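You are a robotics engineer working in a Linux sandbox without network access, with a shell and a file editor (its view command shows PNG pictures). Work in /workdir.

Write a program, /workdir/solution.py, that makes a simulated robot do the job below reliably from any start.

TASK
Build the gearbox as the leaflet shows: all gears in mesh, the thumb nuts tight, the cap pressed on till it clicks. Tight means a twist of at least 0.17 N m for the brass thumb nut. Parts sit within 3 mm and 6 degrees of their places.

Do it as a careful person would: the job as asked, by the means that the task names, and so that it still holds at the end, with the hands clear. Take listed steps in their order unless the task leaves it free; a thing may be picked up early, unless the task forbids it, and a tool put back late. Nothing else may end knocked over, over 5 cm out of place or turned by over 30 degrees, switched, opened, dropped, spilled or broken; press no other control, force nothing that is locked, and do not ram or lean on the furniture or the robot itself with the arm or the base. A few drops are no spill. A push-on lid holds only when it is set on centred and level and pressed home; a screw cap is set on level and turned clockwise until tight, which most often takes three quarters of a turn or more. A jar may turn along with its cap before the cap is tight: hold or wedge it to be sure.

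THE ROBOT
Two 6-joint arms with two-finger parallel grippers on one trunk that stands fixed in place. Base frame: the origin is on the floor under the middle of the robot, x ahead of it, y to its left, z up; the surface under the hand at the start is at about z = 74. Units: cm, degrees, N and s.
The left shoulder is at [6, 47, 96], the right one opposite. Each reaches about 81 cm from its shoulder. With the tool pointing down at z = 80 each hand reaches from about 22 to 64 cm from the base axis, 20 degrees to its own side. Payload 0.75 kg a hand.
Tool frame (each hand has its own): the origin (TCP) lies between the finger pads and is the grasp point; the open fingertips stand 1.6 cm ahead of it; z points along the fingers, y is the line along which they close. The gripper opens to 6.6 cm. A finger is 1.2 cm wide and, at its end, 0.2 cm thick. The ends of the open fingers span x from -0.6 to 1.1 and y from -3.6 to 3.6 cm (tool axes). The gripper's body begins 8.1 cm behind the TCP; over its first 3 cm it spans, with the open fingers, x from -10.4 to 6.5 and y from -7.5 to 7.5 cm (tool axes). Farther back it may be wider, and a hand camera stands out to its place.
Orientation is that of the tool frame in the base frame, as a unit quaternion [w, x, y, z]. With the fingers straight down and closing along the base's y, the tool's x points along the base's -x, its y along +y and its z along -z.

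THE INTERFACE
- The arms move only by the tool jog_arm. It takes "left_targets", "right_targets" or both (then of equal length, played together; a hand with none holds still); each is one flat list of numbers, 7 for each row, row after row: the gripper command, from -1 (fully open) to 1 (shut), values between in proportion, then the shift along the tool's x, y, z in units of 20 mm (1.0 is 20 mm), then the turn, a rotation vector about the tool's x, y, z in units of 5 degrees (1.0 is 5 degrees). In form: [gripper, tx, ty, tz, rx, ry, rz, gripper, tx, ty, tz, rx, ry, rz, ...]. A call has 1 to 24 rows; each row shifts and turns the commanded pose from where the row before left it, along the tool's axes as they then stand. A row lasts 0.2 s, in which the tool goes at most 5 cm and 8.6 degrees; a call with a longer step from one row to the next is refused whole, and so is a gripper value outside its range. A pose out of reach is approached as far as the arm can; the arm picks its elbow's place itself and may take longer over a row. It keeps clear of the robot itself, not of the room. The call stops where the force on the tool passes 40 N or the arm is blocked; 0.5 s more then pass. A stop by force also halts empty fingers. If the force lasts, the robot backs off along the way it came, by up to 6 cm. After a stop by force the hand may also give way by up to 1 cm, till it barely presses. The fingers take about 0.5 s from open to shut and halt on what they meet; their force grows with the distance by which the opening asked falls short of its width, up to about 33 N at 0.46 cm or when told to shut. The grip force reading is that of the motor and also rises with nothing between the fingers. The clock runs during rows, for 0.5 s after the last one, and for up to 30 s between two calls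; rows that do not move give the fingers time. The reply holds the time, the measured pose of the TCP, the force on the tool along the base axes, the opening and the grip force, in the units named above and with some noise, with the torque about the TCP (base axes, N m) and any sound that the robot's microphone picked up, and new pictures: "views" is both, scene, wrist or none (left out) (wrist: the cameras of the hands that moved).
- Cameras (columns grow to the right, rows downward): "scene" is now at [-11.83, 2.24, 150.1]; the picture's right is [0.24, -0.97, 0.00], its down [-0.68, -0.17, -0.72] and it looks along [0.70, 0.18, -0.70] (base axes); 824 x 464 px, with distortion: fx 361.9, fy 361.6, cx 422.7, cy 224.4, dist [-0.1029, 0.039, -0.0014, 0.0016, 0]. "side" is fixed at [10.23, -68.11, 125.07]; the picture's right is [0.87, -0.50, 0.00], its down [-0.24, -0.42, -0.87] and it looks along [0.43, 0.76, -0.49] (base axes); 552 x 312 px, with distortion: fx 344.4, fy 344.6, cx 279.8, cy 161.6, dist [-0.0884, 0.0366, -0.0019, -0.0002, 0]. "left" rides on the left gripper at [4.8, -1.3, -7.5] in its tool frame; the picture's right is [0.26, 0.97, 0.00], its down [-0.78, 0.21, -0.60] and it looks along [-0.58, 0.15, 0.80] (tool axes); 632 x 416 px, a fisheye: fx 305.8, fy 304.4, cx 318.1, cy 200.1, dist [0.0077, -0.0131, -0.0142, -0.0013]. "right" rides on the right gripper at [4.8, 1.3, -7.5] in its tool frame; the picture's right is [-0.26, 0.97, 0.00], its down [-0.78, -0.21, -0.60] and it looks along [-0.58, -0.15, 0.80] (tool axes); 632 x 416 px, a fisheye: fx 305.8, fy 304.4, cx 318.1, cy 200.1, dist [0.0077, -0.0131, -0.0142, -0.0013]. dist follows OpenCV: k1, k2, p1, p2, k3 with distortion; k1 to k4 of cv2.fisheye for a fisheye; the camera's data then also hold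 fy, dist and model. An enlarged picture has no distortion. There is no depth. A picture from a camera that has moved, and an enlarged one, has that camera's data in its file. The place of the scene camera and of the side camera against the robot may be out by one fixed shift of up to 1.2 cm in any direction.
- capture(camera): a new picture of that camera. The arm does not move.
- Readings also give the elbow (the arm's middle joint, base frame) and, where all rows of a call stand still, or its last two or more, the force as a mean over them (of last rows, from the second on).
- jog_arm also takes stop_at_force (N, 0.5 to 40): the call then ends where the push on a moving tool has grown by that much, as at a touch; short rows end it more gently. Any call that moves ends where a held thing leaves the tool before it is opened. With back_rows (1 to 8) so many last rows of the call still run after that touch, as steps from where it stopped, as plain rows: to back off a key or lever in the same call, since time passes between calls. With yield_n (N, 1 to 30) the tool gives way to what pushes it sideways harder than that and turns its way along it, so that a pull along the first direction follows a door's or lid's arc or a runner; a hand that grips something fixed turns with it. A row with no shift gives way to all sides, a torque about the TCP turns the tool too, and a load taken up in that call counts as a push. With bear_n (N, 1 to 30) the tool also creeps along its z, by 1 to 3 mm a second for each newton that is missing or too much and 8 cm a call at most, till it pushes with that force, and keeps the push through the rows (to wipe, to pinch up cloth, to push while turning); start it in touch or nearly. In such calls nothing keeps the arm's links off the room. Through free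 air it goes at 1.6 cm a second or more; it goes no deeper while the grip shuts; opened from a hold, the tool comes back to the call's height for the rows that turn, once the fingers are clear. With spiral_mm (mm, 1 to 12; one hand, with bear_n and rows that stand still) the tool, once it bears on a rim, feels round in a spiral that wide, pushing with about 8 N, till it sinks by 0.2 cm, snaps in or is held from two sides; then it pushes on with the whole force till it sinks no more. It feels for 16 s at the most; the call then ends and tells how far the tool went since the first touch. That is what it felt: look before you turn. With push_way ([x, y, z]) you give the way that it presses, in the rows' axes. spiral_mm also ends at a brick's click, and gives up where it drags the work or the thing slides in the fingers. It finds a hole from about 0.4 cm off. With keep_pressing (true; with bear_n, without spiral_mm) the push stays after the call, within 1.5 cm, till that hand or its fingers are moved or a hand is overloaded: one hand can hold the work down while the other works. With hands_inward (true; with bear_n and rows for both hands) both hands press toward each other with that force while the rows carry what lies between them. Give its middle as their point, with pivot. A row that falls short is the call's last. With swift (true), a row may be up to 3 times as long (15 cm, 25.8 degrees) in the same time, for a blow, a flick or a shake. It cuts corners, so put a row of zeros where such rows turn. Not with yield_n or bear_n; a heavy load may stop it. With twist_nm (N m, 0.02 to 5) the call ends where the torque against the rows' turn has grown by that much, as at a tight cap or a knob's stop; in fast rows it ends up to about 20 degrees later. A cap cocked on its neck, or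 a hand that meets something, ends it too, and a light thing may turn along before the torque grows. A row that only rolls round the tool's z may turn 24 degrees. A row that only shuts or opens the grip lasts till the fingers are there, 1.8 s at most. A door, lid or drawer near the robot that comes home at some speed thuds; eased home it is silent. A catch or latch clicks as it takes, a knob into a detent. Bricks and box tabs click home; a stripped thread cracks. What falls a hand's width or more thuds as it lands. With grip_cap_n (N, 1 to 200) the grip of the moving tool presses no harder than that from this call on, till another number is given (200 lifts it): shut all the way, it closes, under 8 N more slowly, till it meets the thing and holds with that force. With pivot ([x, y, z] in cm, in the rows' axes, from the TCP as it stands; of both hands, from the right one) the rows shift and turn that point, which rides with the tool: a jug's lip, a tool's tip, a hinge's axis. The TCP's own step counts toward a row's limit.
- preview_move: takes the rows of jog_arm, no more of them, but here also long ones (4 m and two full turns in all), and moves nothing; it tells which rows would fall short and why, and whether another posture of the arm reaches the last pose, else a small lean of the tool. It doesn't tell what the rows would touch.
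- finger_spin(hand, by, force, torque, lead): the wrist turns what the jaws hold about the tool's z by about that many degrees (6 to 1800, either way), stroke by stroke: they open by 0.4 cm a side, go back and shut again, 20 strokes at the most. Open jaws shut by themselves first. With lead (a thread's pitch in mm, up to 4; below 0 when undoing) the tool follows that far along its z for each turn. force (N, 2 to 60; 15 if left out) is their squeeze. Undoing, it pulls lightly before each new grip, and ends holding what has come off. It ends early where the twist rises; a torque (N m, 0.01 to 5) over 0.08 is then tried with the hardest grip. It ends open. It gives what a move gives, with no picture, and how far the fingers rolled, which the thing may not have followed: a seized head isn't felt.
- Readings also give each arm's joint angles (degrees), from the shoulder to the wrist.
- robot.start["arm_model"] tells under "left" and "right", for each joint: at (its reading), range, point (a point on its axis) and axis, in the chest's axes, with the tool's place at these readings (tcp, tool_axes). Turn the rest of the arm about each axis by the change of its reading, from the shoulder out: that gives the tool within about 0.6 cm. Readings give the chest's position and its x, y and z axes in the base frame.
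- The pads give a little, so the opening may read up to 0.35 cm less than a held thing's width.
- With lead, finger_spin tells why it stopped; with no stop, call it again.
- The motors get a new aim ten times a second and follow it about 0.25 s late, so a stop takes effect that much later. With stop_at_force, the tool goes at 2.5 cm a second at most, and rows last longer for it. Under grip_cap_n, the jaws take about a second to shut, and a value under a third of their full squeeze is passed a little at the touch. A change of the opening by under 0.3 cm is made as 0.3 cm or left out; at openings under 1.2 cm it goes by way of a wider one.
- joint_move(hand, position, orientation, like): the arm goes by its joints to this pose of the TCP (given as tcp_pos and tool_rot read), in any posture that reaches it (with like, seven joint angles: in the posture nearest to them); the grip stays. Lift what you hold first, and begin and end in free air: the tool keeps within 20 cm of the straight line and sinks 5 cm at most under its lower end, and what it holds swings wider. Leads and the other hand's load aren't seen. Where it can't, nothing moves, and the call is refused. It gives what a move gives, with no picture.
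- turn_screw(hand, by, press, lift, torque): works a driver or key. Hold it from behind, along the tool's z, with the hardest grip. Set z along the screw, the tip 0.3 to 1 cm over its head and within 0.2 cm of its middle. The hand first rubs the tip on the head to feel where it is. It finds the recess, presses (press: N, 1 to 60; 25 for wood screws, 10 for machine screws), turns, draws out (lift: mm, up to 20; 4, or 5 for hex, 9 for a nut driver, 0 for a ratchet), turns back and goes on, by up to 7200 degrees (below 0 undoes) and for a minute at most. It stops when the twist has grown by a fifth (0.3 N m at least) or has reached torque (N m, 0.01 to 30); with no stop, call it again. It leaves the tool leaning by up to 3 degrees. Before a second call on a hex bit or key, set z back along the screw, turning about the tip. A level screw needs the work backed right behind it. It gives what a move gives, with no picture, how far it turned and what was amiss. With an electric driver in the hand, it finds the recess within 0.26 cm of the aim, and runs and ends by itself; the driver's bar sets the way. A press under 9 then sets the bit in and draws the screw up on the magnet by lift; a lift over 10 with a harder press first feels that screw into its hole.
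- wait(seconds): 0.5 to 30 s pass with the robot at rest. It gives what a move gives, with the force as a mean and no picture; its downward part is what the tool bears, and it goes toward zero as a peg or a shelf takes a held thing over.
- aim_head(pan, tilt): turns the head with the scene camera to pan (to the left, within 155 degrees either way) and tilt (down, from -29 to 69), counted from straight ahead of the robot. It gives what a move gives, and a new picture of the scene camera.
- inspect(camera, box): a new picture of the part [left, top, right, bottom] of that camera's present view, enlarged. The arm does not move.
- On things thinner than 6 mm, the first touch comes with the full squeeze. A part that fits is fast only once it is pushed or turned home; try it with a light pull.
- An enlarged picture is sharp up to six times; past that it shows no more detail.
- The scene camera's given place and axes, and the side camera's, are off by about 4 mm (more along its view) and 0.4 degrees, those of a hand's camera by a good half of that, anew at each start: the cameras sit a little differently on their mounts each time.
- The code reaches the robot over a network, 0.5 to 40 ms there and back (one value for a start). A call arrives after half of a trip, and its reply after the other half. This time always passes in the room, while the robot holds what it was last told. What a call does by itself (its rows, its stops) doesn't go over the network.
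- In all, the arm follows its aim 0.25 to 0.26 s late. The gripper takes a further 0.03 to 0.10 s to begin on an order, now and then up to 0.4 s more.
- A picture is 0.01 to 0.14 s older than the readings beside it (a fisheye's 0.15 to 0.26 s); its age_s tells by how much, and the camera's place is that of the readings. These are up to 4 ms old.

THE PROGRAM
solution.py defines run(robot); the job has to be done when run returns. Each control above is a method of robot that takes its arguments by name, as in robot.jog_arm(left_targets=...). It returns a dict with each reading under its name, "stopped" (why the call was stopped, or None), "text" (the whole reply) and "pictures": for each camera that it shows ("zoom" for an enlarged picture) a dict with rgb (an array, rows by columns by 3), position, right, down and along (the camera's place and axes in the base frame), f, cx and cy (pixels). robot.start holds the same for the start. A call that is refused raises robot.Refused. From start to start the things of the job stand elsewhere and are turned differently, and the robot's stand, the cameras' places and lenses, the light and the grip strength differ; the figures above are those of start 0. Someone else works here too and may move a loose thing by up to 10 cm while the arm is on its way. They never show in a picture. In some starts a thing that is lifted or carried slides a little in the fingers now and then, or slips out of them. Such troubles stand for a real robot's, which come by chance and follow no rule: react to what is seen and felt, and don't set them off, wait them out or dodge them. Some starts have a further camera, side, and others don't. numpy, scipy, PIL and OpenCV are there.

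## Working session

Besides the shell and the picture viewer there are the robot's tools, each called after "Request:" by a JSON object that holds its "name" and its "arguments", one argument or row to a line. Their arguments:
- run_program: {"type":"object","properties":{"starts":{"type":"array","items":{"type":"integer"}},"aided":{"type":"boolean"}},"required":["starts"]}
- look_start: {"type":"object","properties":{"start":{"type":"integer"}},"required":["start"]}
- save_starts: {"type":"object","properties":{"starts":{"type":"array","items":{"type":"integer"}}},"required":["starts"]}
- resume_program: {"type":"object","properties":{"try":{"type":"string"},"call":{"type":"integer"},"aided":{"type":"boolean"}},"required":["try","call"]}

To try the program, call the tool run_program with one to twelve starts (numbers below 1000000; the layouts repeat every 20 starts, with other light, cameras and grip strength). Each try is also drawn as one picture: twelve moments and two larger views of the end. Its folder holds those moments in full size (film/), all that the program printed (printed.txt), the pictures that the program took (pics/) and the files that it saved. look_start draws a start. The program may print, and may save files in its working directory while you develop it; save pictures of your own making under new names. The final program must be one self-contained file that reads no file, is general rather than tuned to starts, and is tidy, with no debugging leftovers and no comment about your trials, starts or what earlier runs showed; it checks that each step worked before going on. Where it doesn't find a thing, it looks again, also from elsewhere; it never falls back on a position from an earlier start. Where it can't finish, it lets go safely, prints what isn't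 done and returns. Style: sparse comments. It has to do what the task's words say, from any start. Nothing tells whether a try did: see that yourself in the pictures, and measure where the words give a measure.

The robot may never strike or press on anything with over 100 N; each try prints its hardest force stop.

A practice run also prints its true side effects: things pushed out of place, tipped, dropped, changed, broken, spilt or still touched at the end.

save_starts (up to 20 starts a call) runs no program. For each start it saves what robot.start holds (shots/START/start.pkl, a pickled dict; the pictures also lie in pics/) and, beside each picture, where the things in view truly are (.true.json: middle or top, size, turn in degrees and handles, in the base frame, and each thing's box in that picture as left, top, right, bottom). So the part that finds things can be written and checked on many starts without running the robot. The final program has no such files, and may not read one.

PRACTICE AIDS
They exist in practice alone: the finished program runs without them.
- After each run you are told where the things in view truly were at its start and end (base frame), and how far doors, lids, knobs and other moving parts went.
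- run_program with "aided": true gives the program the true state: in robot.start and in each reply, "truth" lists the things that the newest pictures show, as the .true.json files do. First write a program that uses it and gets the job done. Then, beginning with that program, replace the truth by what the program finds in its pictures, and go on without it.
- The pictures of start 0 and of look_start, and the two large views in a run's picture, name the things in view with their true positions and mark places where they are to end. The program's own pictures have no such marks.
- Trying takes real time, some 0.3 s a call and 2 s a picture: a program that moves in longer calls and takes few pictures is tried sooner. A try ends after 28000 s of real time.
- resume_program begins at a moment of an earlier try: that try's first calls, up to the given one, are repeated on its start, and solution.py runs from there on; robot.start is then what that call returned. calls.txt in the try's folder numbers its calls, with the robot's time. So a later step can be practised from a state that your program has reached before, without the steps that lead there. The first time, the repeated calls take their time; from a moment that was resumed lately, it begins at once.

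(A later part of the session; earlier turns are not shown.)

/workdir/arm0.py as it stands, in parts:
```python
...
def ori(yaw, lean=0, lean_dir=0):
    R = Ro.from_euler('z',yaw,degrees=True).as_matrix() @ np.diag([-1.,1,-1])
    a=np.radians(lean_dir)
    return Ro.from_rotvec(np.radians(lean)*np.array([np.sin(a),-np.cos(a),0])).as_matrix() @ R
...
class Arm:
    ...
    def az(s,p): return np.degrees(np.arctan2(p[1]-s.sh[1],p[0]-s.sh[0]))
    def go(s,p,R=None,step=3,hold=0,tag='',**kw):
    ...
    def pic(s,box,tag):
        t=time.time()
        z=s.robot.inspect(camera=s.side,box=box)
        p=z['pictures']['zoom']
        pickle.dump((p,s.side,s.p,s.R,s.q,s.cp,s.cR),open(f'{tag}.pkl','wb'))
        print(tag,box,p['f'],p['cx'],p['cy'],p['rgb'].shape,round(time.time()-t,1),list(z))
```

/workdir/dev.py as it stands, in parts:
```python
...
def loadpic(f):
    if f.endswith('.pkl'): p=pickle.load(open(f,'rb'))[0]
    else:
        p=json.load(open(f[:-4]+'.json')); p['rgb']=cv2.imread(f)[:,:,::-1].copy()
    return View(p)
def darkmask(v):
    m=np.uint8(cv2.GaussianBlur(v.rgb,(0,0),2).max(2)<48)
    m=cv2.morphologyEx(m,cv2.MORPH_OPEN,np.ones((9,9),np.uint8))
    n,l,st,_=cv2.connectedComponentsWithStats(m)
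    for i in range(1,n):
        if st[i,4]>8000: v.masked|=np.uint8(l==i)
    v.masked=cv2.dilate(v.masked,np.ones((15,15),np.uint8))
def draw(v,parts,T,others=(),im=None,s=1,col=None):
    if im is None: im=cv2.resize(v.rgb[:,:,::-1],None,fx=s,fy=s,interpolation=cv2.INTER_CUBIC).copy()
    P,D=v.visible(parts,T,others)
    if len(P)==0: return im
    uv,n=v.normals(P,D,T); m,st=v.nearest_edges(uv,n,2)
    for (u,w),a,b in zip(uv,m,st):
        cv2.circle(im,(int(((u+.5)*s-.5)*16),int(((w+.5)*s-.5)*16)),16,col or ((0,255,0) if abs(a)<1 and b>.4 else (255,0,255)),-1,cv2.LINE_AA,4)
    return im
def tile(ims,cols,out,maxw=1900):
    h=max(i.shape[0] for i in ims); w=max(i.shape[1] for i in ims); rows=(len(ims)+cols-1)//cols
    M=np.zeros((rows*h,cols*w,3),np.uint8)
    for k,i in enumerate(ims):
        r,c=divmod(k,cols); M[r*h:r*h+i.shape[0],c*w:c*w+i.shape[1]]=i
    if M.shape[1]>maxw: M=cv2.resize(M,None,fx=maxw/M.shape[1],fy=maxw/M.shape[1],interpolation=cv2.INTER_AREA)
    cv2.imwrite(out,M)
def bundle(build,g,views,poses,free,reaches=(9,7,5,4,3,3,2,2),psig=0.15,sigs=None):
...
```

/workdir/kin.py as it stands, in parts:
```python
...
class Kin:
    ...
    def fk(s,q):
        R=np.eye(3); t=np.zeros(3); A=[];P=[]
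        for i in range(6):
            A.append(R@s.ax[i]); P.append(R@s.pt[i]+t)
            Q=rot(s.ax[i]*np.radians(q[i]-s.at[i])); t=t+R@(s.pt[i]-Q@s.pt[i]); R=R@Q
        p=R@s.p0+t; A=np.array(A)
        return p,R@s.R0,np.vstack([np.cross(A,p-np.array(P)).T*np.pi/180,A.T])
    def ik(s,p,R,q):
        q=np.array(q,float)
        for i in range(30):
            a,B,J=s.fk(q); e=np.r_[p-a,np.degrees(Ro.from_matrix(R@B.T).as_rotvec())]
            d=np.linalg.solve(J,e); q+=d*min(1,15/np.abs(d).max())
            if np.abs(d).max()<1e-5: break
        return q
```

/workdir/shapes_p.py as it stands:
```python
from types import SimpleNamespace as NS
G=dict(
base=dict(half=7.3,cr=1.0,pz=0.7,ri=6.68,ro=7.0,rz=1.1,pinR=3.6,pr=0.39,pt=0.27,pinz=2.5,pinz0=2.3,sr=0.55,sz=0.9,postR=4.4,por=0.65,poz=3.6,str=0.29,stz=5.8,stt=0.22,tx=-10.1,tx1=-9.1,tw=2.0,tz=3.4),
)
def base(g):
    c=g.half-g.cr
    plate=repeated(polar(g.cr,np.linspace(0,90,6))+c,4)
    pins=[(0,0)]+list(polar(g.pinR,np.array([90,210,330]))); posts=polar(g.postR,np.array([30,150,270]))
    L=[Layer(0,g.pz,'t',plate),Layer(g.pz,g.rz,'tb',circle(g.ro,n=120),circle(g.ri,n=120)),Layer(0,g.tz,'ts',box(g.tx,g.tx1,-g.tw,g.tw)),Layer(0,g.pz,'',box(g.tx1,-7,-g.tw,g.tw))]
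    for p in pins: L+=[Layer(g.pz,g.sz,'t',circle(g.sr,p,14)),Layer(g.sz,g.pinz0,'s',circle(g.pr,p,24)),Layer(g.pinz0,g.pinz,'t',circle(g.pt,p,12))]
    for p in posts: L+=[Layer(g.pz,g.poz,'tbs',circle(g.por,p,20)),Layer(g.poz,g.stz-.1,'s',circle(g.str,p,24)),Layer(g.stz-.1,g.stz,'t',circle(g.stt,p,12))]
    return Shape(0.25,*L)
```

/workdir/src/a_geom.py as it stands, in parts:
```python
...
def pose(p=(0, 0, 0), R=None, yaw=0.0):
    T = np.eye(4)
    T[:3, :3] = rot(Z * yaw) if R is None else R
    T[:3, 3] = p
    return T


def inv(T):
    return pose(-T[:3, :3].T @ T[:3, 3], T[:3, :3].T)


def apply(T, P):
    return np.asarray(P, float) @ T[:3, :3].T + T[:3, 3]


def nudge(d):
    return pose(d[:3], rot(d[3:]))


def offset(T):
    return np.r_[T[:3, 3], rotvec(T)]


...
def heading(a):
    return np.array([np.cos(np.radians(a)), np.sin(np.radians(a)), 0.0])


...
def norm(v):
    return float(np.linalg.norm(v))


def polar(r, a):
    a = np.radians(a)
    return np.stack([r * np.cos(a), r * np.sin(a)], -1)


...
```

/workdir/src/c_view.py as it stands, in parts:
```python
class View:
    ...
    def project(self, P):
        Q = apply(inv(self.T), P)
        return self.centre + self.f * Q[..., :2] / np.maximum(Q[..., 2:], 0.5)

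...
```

View /workdir/v/a.png

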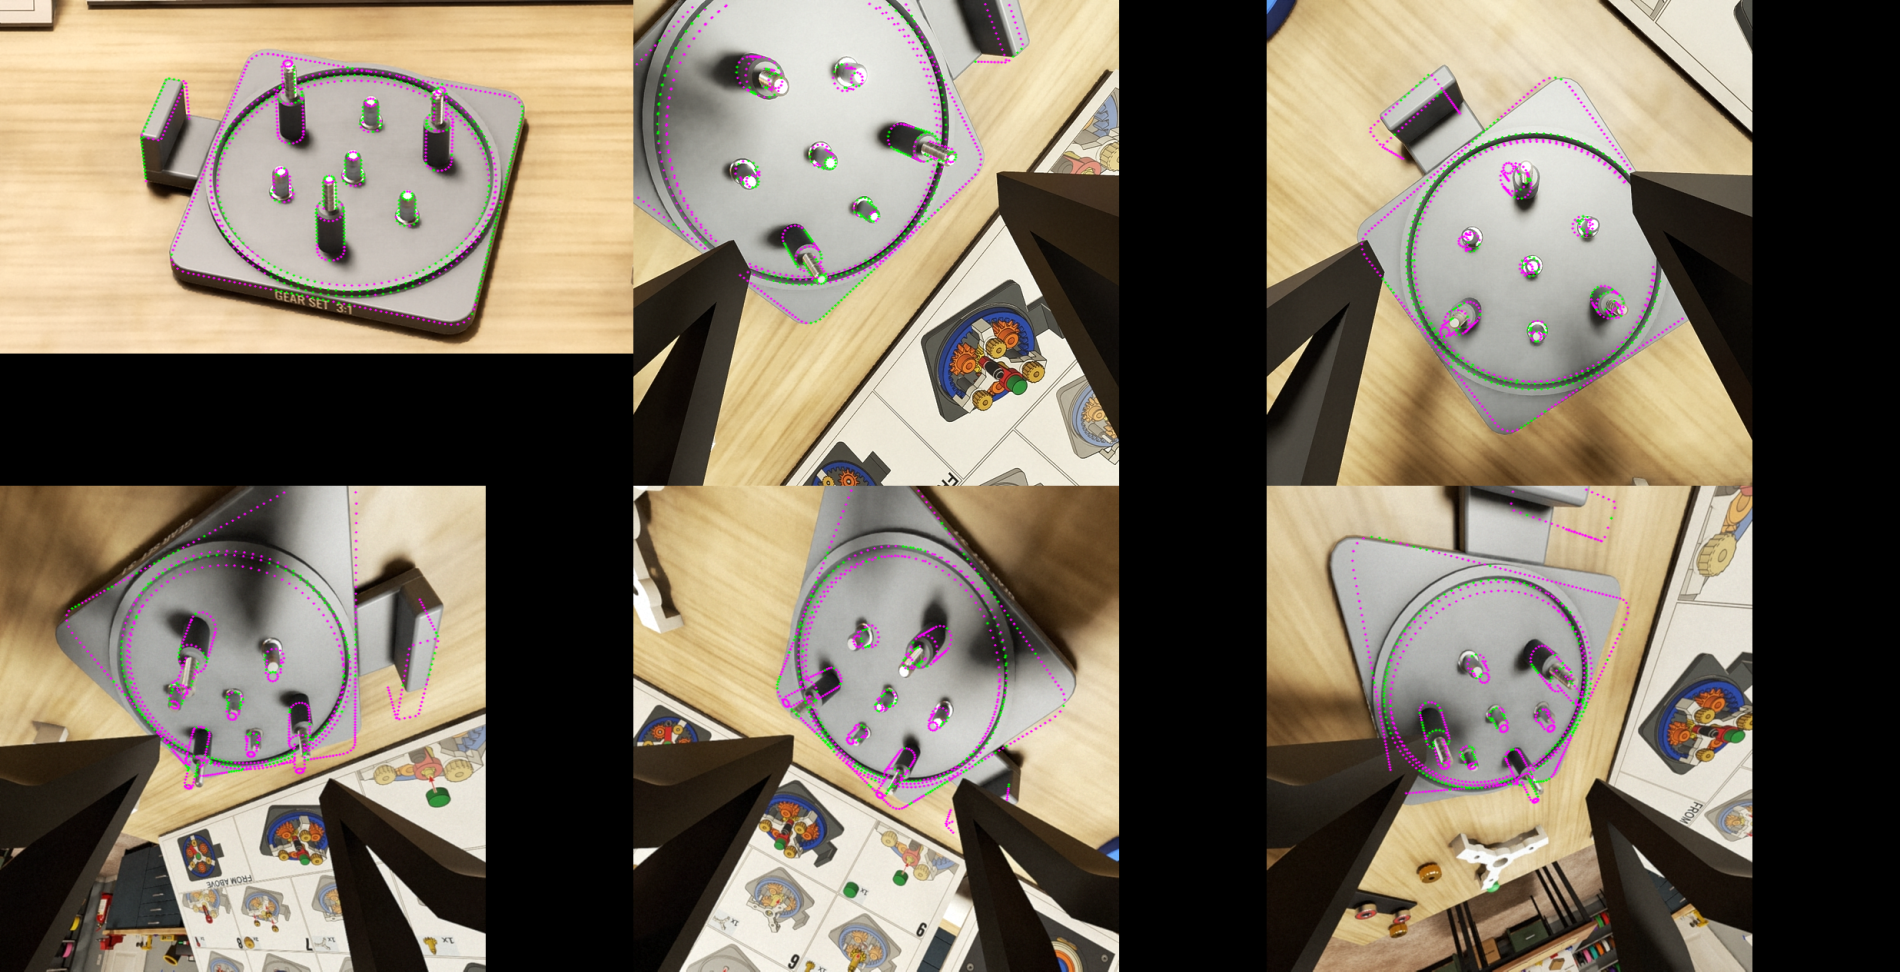

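```bash
cd /workdir; cat > t1.py <<'EOF'
from dev import *
from scipy.optimize import least_squares
fs=['runs/002_start0/pics/008_zoom.png','runs/003_start0/pics/094_zoom.png','runs/003_start0/pics/098_zoom.png']+[f'runs/004_start0/base{i}.pkl' for i in range(3)]
V=[loadpic(f) for f in fs]
for v in V[1:]: darkmask(v)
# centre, 90,210,330, posts 30,150,270
U=np.array([[(459,199),(483,128),(365,220),(530,252),(569,120),(377,86),(429,231)],
[(255,209),(312,280),(290,94),(147,233),(246,362),(414,206),(191,112)],
[(345,347),(421.5,294),(267,308),(352.6,436),(460.6,403),(337,221),(248.5,420)],
[(304,293),(333,337),(355,235),(227,287),(259,387),(397,348),(245,265)],
[(322,288),(290,333),(397,307),(285,207),(210,295),(335,397),(353,241)],
[(306,308),(370,304),(274,242),(268,365),(355,396),(397,258),(234,357)]])
T0=pose(np.array([52.5,2.8,74])+1.4*heading(-104),yaw=-104)
def pts(x): return np.vstack([[0,0,x[0]],np.c_[polar(3.6,np.array([90,210,330])),[x[0]]*3],np.c_[polar(x[1],np.array([30,150,270])),[5.8]*3]])
def res(x): return np.r_[np.concatenate([(v.project(apply(T0@nudge(x[2+6*i:8+6*i]),pts(x)))-U[i]).ravel() for i,v in enumerate(V)]),x[5:7]*5]
s=least_squares(res,np.r_[2.5,4.4,np.zeros(36)]); print(s.x[:2],s.x[2:].reshape(-1,6),np.abs(s.fun).max())
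Ts=[T0@nudge(d) for d in s.x[2:].reshape(-1,6)]
g=dict(G['base']); g['pinz']=s.x[0]; g['pinz0']=s.x[0]-.2; g['postR']=s.x[1]
dz=s.x[0]-2.5
g.update(pz=.8,rz=1.2,sz=1.0,ri=6.68,ro=7.0)
free=[k for k in g if k not in('pinR','stz')]
g,Ts=bundle(base,g,V,Ts,free,reaches=(5,5,4,4,3,3,2,2),sigs=[[.05,.05,.05,.2,.2,.2]]*6)
for T in Ts: print(offset(inv(T0)@T))
S=base(NS(**g)); I=np.eye(4)
pickle.dump((g,Ts),open('v/base.pkl','wb'))
tile([draw(V[i],[(S,I)],Ts[i],s=1.5)[:760,100:1050] for i in (0,1,3,4)],2,'v/a.png')
EOF
python3 t1.py
```

```text
[2.77 4.23] [[-0.03  0.95  0.31  0.07 -0.01  0.31]
 [ 0.12 -1.08  0.3  -5.76  1.3  -4.05]
 [-0.29 -0.77 -0.08 -3.38  1.67 -3.  ]
 [-0.3  -0.35 -0.2  -4.49 -5.14  8.34]
 [-0.29 -0.43 -0.09 -4.39 -5.05  8.26]
 [-0.38 -0.2  -0.15 -3.03 -4.76  8.35]] 2.8263855147555432
half=7.353(0.009), cr=1.002(0.056), pz=1.028(0.025), ri=6.732(0.009), ro=7.019(0.010), rz=1.316(0.024), pr=0.384(0.008), pt=0.265(0.009), pinz=2.794(0.027), pinz0=2.570(0.150), sr=0.534(0.012), sz=1.073(0.039), postR=4.235(0.008), por=0.643(0.005), poz=3.732(0.027), str=0.292(0.008), stt=0.212(0.010), tx=-10.133(0.018), tx1=-9.098(0.016), tw=1.971(0.017), tz=3.567(0.035)
support [0.44 0.41 0.54 0.37 0.48 0.41]
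[-0.02  0.9   0.27  0.16 -0.03  0.24]
[ 0.14 -1.01  0.3  -5.82  1.31 -4.19]
[-0.32 -0.77  0.05 -3.36  1.64 -3.08]
[-0.29 -0.35 -0.19 -4.54 -5.1   8.39]
[-0.27 -0.35 -0.13 -4.43 -5.04  8.36]
[-0.32 -0.18 -0.13 -3.08 -4.71  8.51]
```

View /workdir/v/a.png

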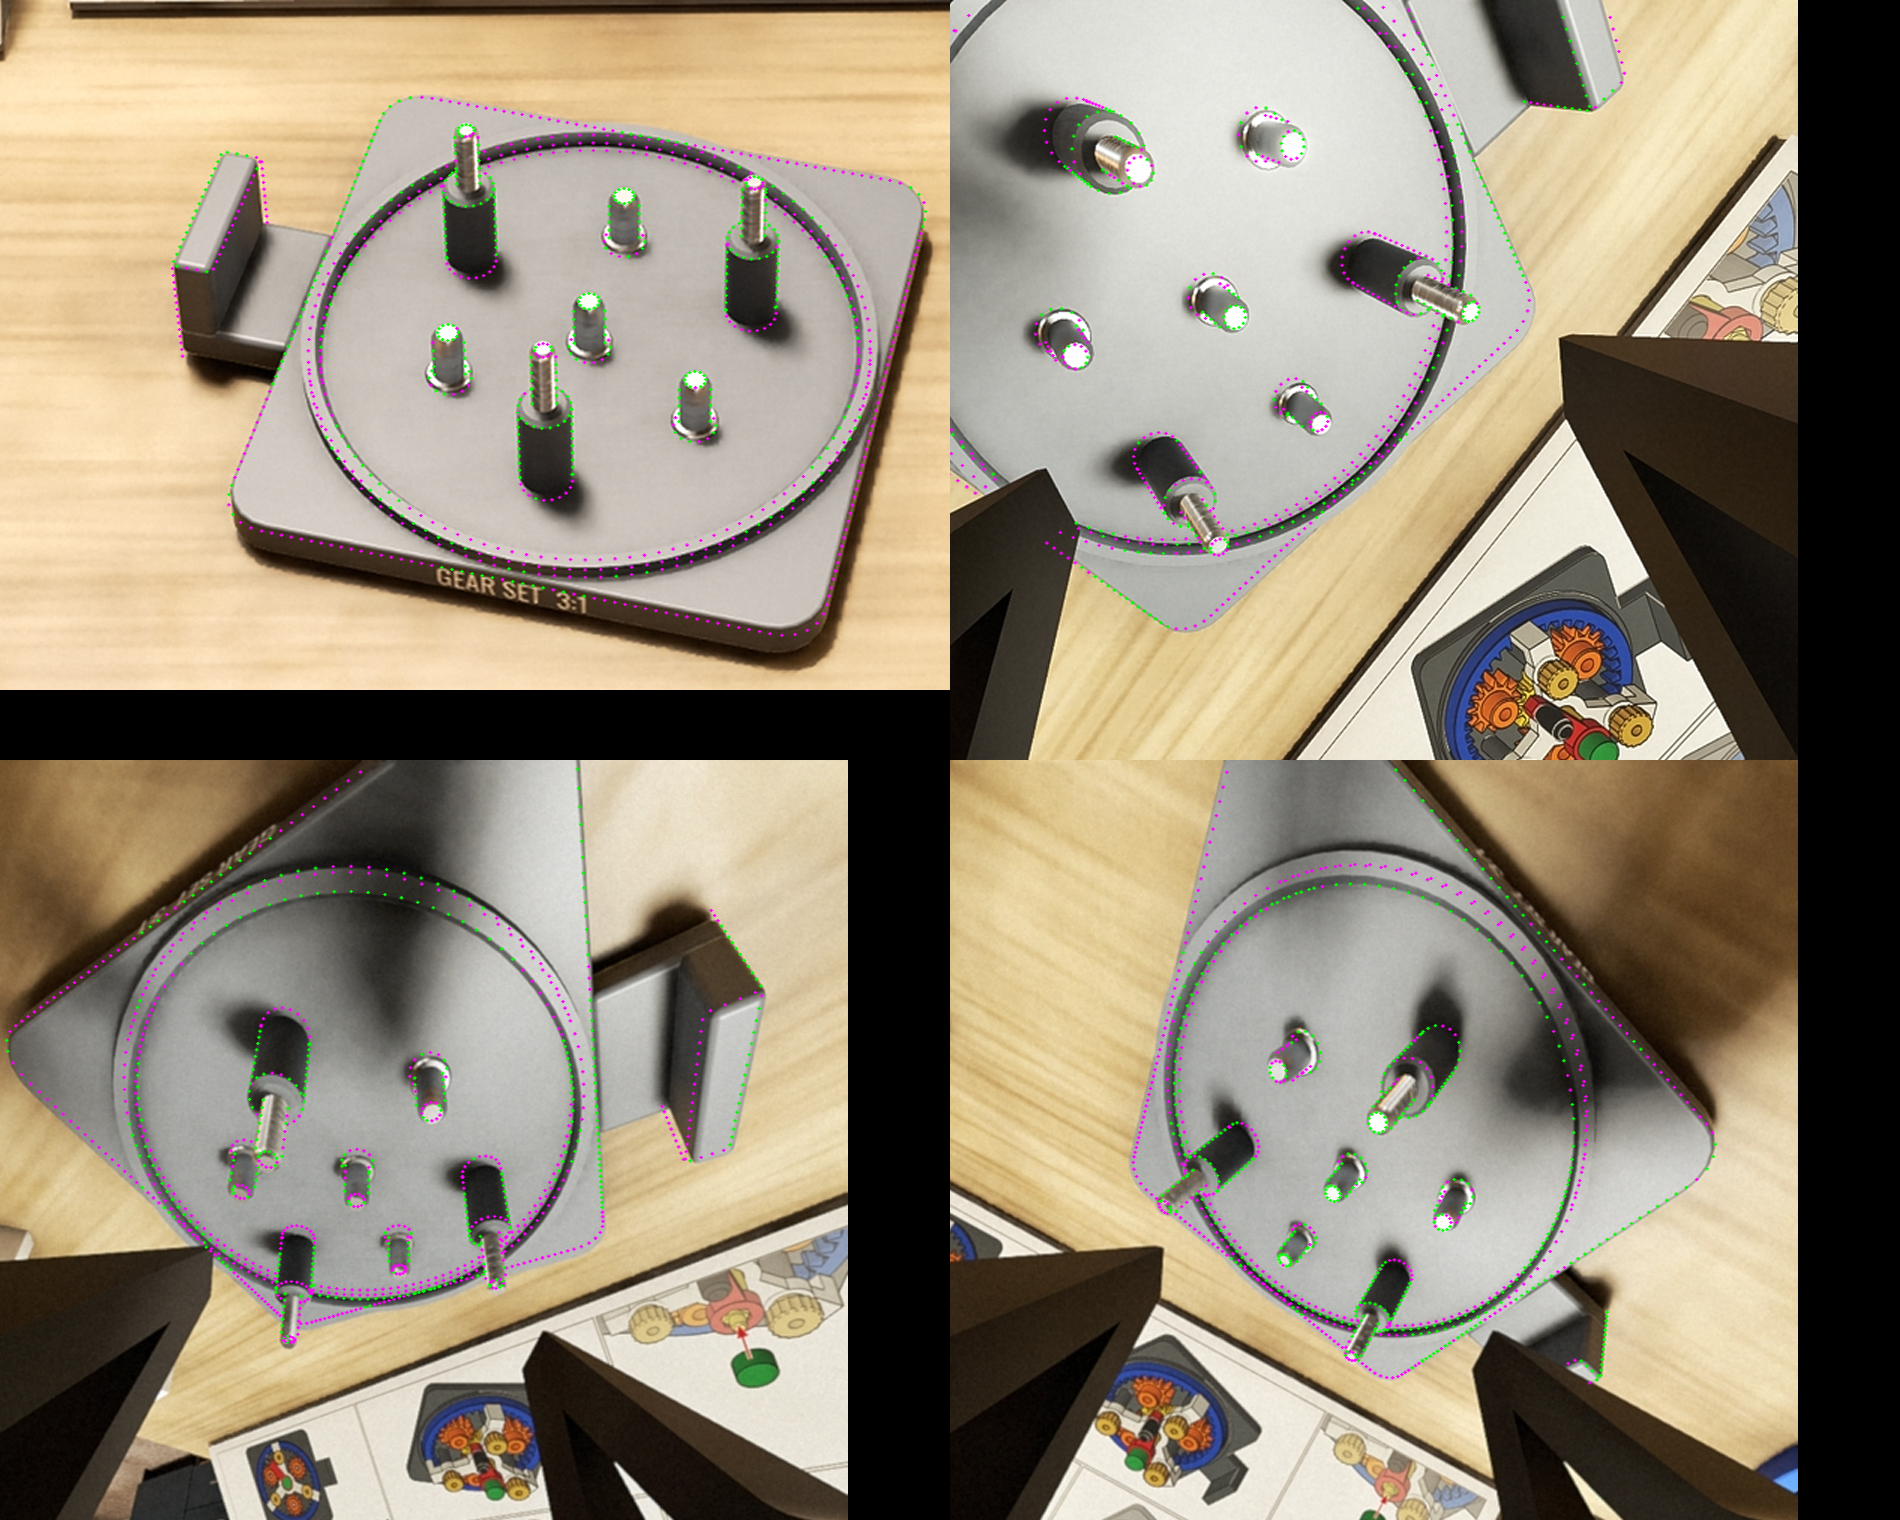

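```bash
cd /workdir; cat > t2.py <<'EOF'
from dev import *
fs=['runs/002_start0/pics/008_zoom.png','runs/003_start0/pics/094_zoom.png','runs/003_start0/pics/098_zoom.png']+[f'runs/004_start0/base{i}.pkl' for i in range(3)]
V=[loadpic(f) for f in fs]
for v in V[1:]: darkmask(v)
g,Ts=pickle.load(open('v/base.pkl','rb'))
g.update(pz=1.2,rz=1.6,sz=1.35,ri=6.73,ro=7.1,half=7.3,poz=3.8,tz=3.6)
free=[k for k in g if k not in('pinR','stz')]
for i in range(2): g,Ts=bundle(base,g,V,Ts,free,reaches=(6,5,4,4,3,3,2,2),sigs=[[.15,.15,.15,.5,.5,.5]]*6)
S=base(NS(**g)); I=np.eye(4)
pickle.dump((g,Ts),open('v/base2.pkl','wb'))
tile([draw(V[i],[(S,I)],Ts[i],s=1.5)[:700,100:1050] for i in (0,1)],2,'v/a.png')
EOF
python3 t2.py
```

```text
half=7.301(0.010), cr=1.149(0.038), pz=1.393(0.024), ri=6.666(0.009), ro=7.153(0.011), rz=1.403(0.025), pr=0.381(0.007), pt=0.263(0.007), pinz=2.915(0.028), pinz0=2.570(0.150), sr=0.534(0.009), sz=1.489(0.035), postR=4.222(0.008), por=0.645(0.004), poz=3.852(0.029), str=0.297(0.007), stt=0.219(0.011), tx=-10.057(0.018), tx1=-9.215(0.015), tw=1.978(0.015), tz=3.589(0.033)
support [0.67 0.52 0.67 0.62 0.68 0.65]
half=7.292(0.010), cr=1.166(0.041), pz=1.404(0.023), ri=6.658(0.009), ro=7.139(0.011), rz=1.412(0.024), pr=0.381(0.007), pt=0.264(0.007), pinz=2.930(0.027), pinz0=2.570(0.150), sr=0.536(0.009), sz=1.518(0.034), postR=4.217(0.008), por=0.645(0.004), poz=3.868(0.028), str=0.298(0.007), stt=0.215(0.010), tx=-10.049(0.018), tx1=-9.207(0.015), tw=1.970(0.014), tz=3.593(0.033)
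support [0.67 0.53 0.67 0.62 0.68 0.65]
```

View /workdir/v/a.png

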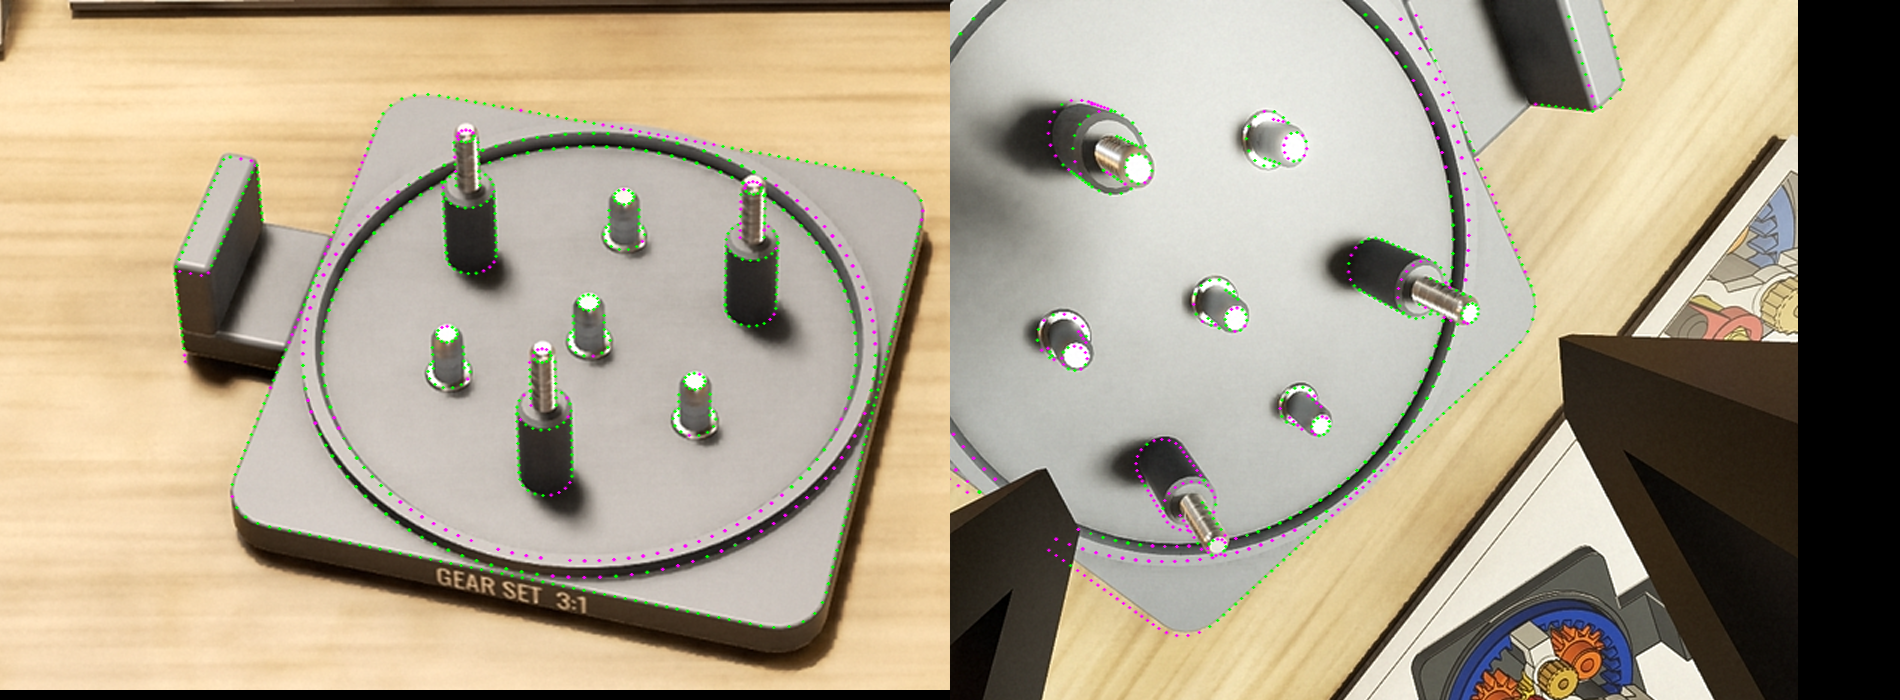

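```bash
cd /workdir; sed -i "s/Layer(0,g.pz,'t',plate)/Layer(g.z0,g.pz,'tb',plate)/" shapes_p.py; cat > t2.py <<'EOF'
from dev import *
fs=['runs/002_start0/pics/008_zoom.png','runs/003_start0/pics/094_zoom.png','runs/003_start0/pics/098_zoom.png']+[f'runs/004_start0/base{i}.pkl' for i in range(3)]
V=[loadpic(f) for f in fs]
for v in V[1:]: darkmask(v)
g,Ts=pickle.load(open('v/base2.pkl','rb'))
g.update(rz=1.85,ri=6.66,ro=7.12,z0=0.1,pinz0=2.7)
free=[k for k in g if k not in('pinR','pz','pinz0')]
for i in range(2): g,Ts=bundle(base,g,V,Ts,free,reaches=(7,6,5,4,3,3,2,2),sigs=[[.15,.15,.15,.5,.5,.5]]*6)
S=base(NS(**g)); I=np.eye(4)
pickle.dump((g,Ts),open('v/base3.pkl','wb'))
tile([draw(V[i],[(S,I)],Ts[i],s=1.5)[:700,100:1050] for i in (0,1)],2,'v/a.png')
EOF
python3 t2.py
```

```text
half=7.285(0.009), cr=1.168(0.037), ri=6.661(0.009), ro=7.162(0.009), rz=1.818(0.012), pr=0.380(0.007), pt=0.264(0.006), pinz=2.958(0.017), sr=0.538(0.008), sz=1.538(0.026), postR=4.205(0.007), por=0.641(0.004), poz=3.883(0.018), str=0.296(0.007), stz=6.028(0.019), stt=0.200(0.007), tx=-10.030(0.017), tx1=-9.185(0.016), tw=1.971(0.015), tz=3.630(0.031), z0=0.150(0.055)
support [0.7  0.49 0.72 0.64 0.68 0.64]
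half=7.283(0.009), cr=1.177(0.035), ri=6.652(0.008), ro=7.158(0.009), rz=1.814(0.012), pr=0.380(0.006), pt=0.265(0.006), pinz=2.955(0.016), sr=0.535(0.007), sz=1.536(0.025), postR=4.200(0.006), por=0.645(0.004), poz=3.888(0.017), str=0.298(0.006), stz=6.028(0.017), stt=0.200(0.006), tx=-10.026(0.016), tx1=-9.178(0.015), tw=1.957(0.013), tz=3.618(0.028), z0=0.180(0.055)
support [0.71 0.71 0.76 0.65 0.68 0.63]
```

View /workdir/v/a.png

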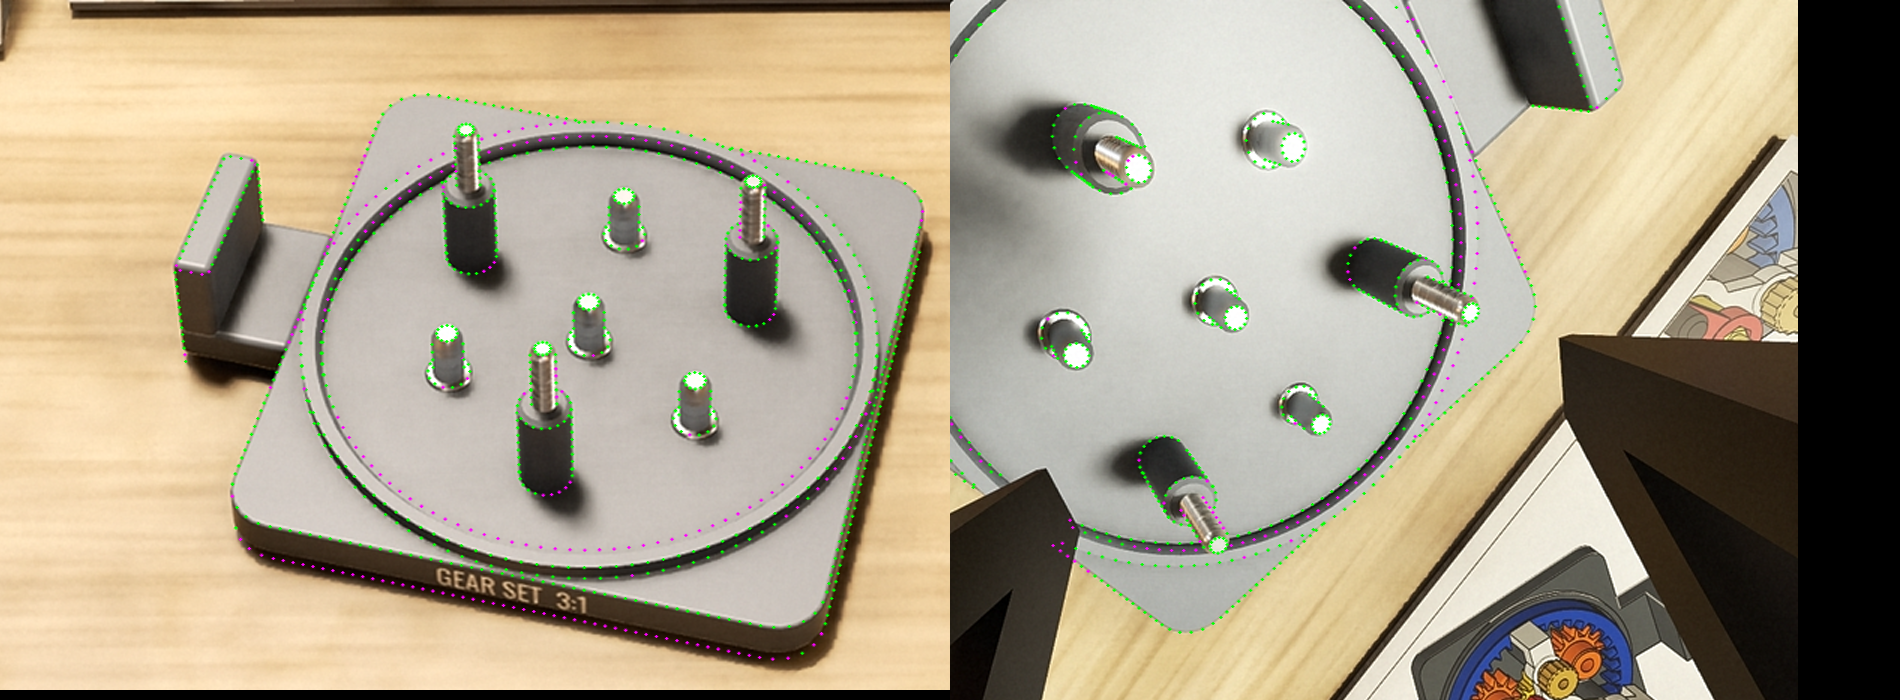

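```bash
cd /workdir; python3 -c "
from kin import *
import pickle
np.set_printoptions(suppress=True,linewidth=200,precision=3)
d=pickle.load(open('shots/0/start.pkl','rb'))
K=Kin(d['arm_model']['right'],np.array([0,0,96.]))
L=pickle.load(open('runs/003_start0/log.pkl','rb'))
A=[];B=[]
for tag,side,cp,cR,r in L[1:]:
    q=np.array(r['right_joint angles'])[[0,1,3,4,5,6]]
    qc=K.ik(cp,cR,q); J=K.fk(q)[2]
    tau=(J[:3]*180/np.pi/100).T@r['right_contact_force']+J[3:].T@r['right_wrist_torque']
    A.append(qc-q);B.append(tau)
A=np.array(A);B=np.array(B)
for j in range(6):
    c=np.polyfit(B[:-1,j],A[:-1,j],1); print(j,c,np.std(np.polyval(c,B[:-1,j])-A[:-1,j]),A[:-1,j].min(),A[:-1,j].max(),B[:,j].min(),B[:,j].max())
print(L[5][4]['text'])
"
cat > body.py <<'EOF'
def run(robot):
    L,R=Arm(robot,'left'),Arm(robot,'right')
    T=robot.start['truth']
    b=[t for t in T if t['name'].startswith('gearbox')][0]
    B=np.array(b['centre'])+1.4*np.array([np.cos(np.radians(b['yaw'])),np.sin(np.radians(b['yaw'])),0]); B[2]=75.5
    pickle.dump((T,robot.start['arm_model']),open('truth.pkl','wb'))
    rng=np.random.default_rng(1)
    for A,O in ((L,R),(R,L)):
        sg=1 if A is L else -1
        O.go([O.cp[0],O.cp[1],105]);O.go([22,-35*sg,105],ori(0))
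        k=0
        for (x,y,z,lean,dy) in [(42,6,92,0,0),(42,6,92,0,60),(42,6,92,0,-60),(46,12,90,0,0),(48,22,95,0,0),(38,20,97,0,0),(32,8,97,0,0),(32,-4,95,10,0),(42,-4,92,20,0),(48,2,88,25,0),(48,2,88,25,-70),(45,8,86,10,20),(45,8,86,10,20),(45,8,86,10,20),(45,8,86,10,20),(45,8,86,10,20),(54,16,92,10,0),(40,8,88,0,0)]:
            p=np.array([x,B[1]+y*sg,z]); a=A.az(p)
            yaw=np.degrees(np.arctan2(B[1]-p[1],B[0]-p[0]))+dy*sg
            Rr=ori(yaw,lean,a)
            pre={12:(0,0,4),13:(3,3*sg,0),14:(-3,-3*sg,0),15:(3,-3*sg,0)}.get(k)
            if pre: A.go(p+pre,Rr)
            A.go(p,Rr,hold=2)
            C=A.R@[4.8,-1.3*sg,-7.5]+A.p
            ax=A.R@np.array([[.26*sg,.97,0],[-.78,.21*sg,-.6],[-.58,.15*sg,.8]]).T
            c=ax.T@(B-C); n=c[:2]/c[2]; h=9/np.linalg.norm(c)+0.1
            def fe(n):
                r=np.linalg.norm(n); return np.array([318,200])+305*n/r*np.arctan(r)
            u0,u1,v=fe(n-[h,0])[0],fe(n+[h,0])[0],np.clip(fe(n)[1],12,400)
            A.pic([int(max(u0,0)),int(v-10),int(min(u1,631)),int(v+10)],f'{A.side}{k:02d}'); k+=1
    R.go([R.cp[0],R.cp[1],100])
EOF
cat kin.py > solution.py; grep -v "^from kin" arm0.py >> solution.py; cat body.py >> solution.py
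```

```text
0 [-0.21   0.035] 0.11384359501528432 -0.2946564380094472 0.2791072940664634 -0.6977942799259913 0.8116944305345174
1 [ 0.051 -0.434] 0.7112212671220269 -1.761100070409416 0.9719143761273727 -2.0407210495116543 3.179652627863303
2 [-0.117  0.098] 0.19677620668296958 -0.6583662302438995 0.8067353865383211 -4.912982179035211 5.403904573177881
3 [ 0.098 -0.179] 0.04124789689241603 -0.23290384532628228 -0.07748270493424589 -0.29823188241845644 0.3797430373015826
4 [ 0.071 -0.152] 0.2356047096177246 -0.9990663980112373 0.3288161068486062 -3.2879474033086176 4.325285484181536
5 [-4.458  0.1  ] 0.12367407807048535 -0.33400536208762954 0.4839873659700231 -0.07897494946401516 0.049818819074142345
t: 7.2
left_tcp_pos: [20.08, 34.88, 105.0]
left_tool_rot: [0.002, 0.003, 1.0, -0.003]
left_contact_force: [4.8, -4.3, 3.2]
left_wrist_torque: [-0.11, -0.23, -0.01]
left_finger_gap: 6.59
left_finger_force: 0.0
left_joint angles: [40.5, -33.3, 0.0, 122.1, 0.2, 90.9, 40.2]
left_elbow: [-2.79, 54.52, 124.3]
right_tcp_pos: [42.0, -14.05, 88.46]
right_tool_rot: [0.001, -0.383, 0.924, 0.002]
right_contact_force: [-11.1, -10.2, -1.2]
right_wrist_torque: [0.08, 0.01, -0.02]
right_finger_gap: 6.59
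right_finger_force: 0.0
right_joint angles: [42.4, 31.0, 0.0, 78.9, 0.1, 69.9, -2.6]
right_elbow: [21.19, -33.1, 118.71]
right joints allow a turn about the tool's z of: [170.0, -170.0]
chest position: [-0.01, -0.01, 96.02]
chest axes: [[1.0, 0.0, 0.0], [0.0, 1.0, 0.0], [0.0, 0.0, 1.0]]
head pan, tilt: [14.2, 44.1]
```

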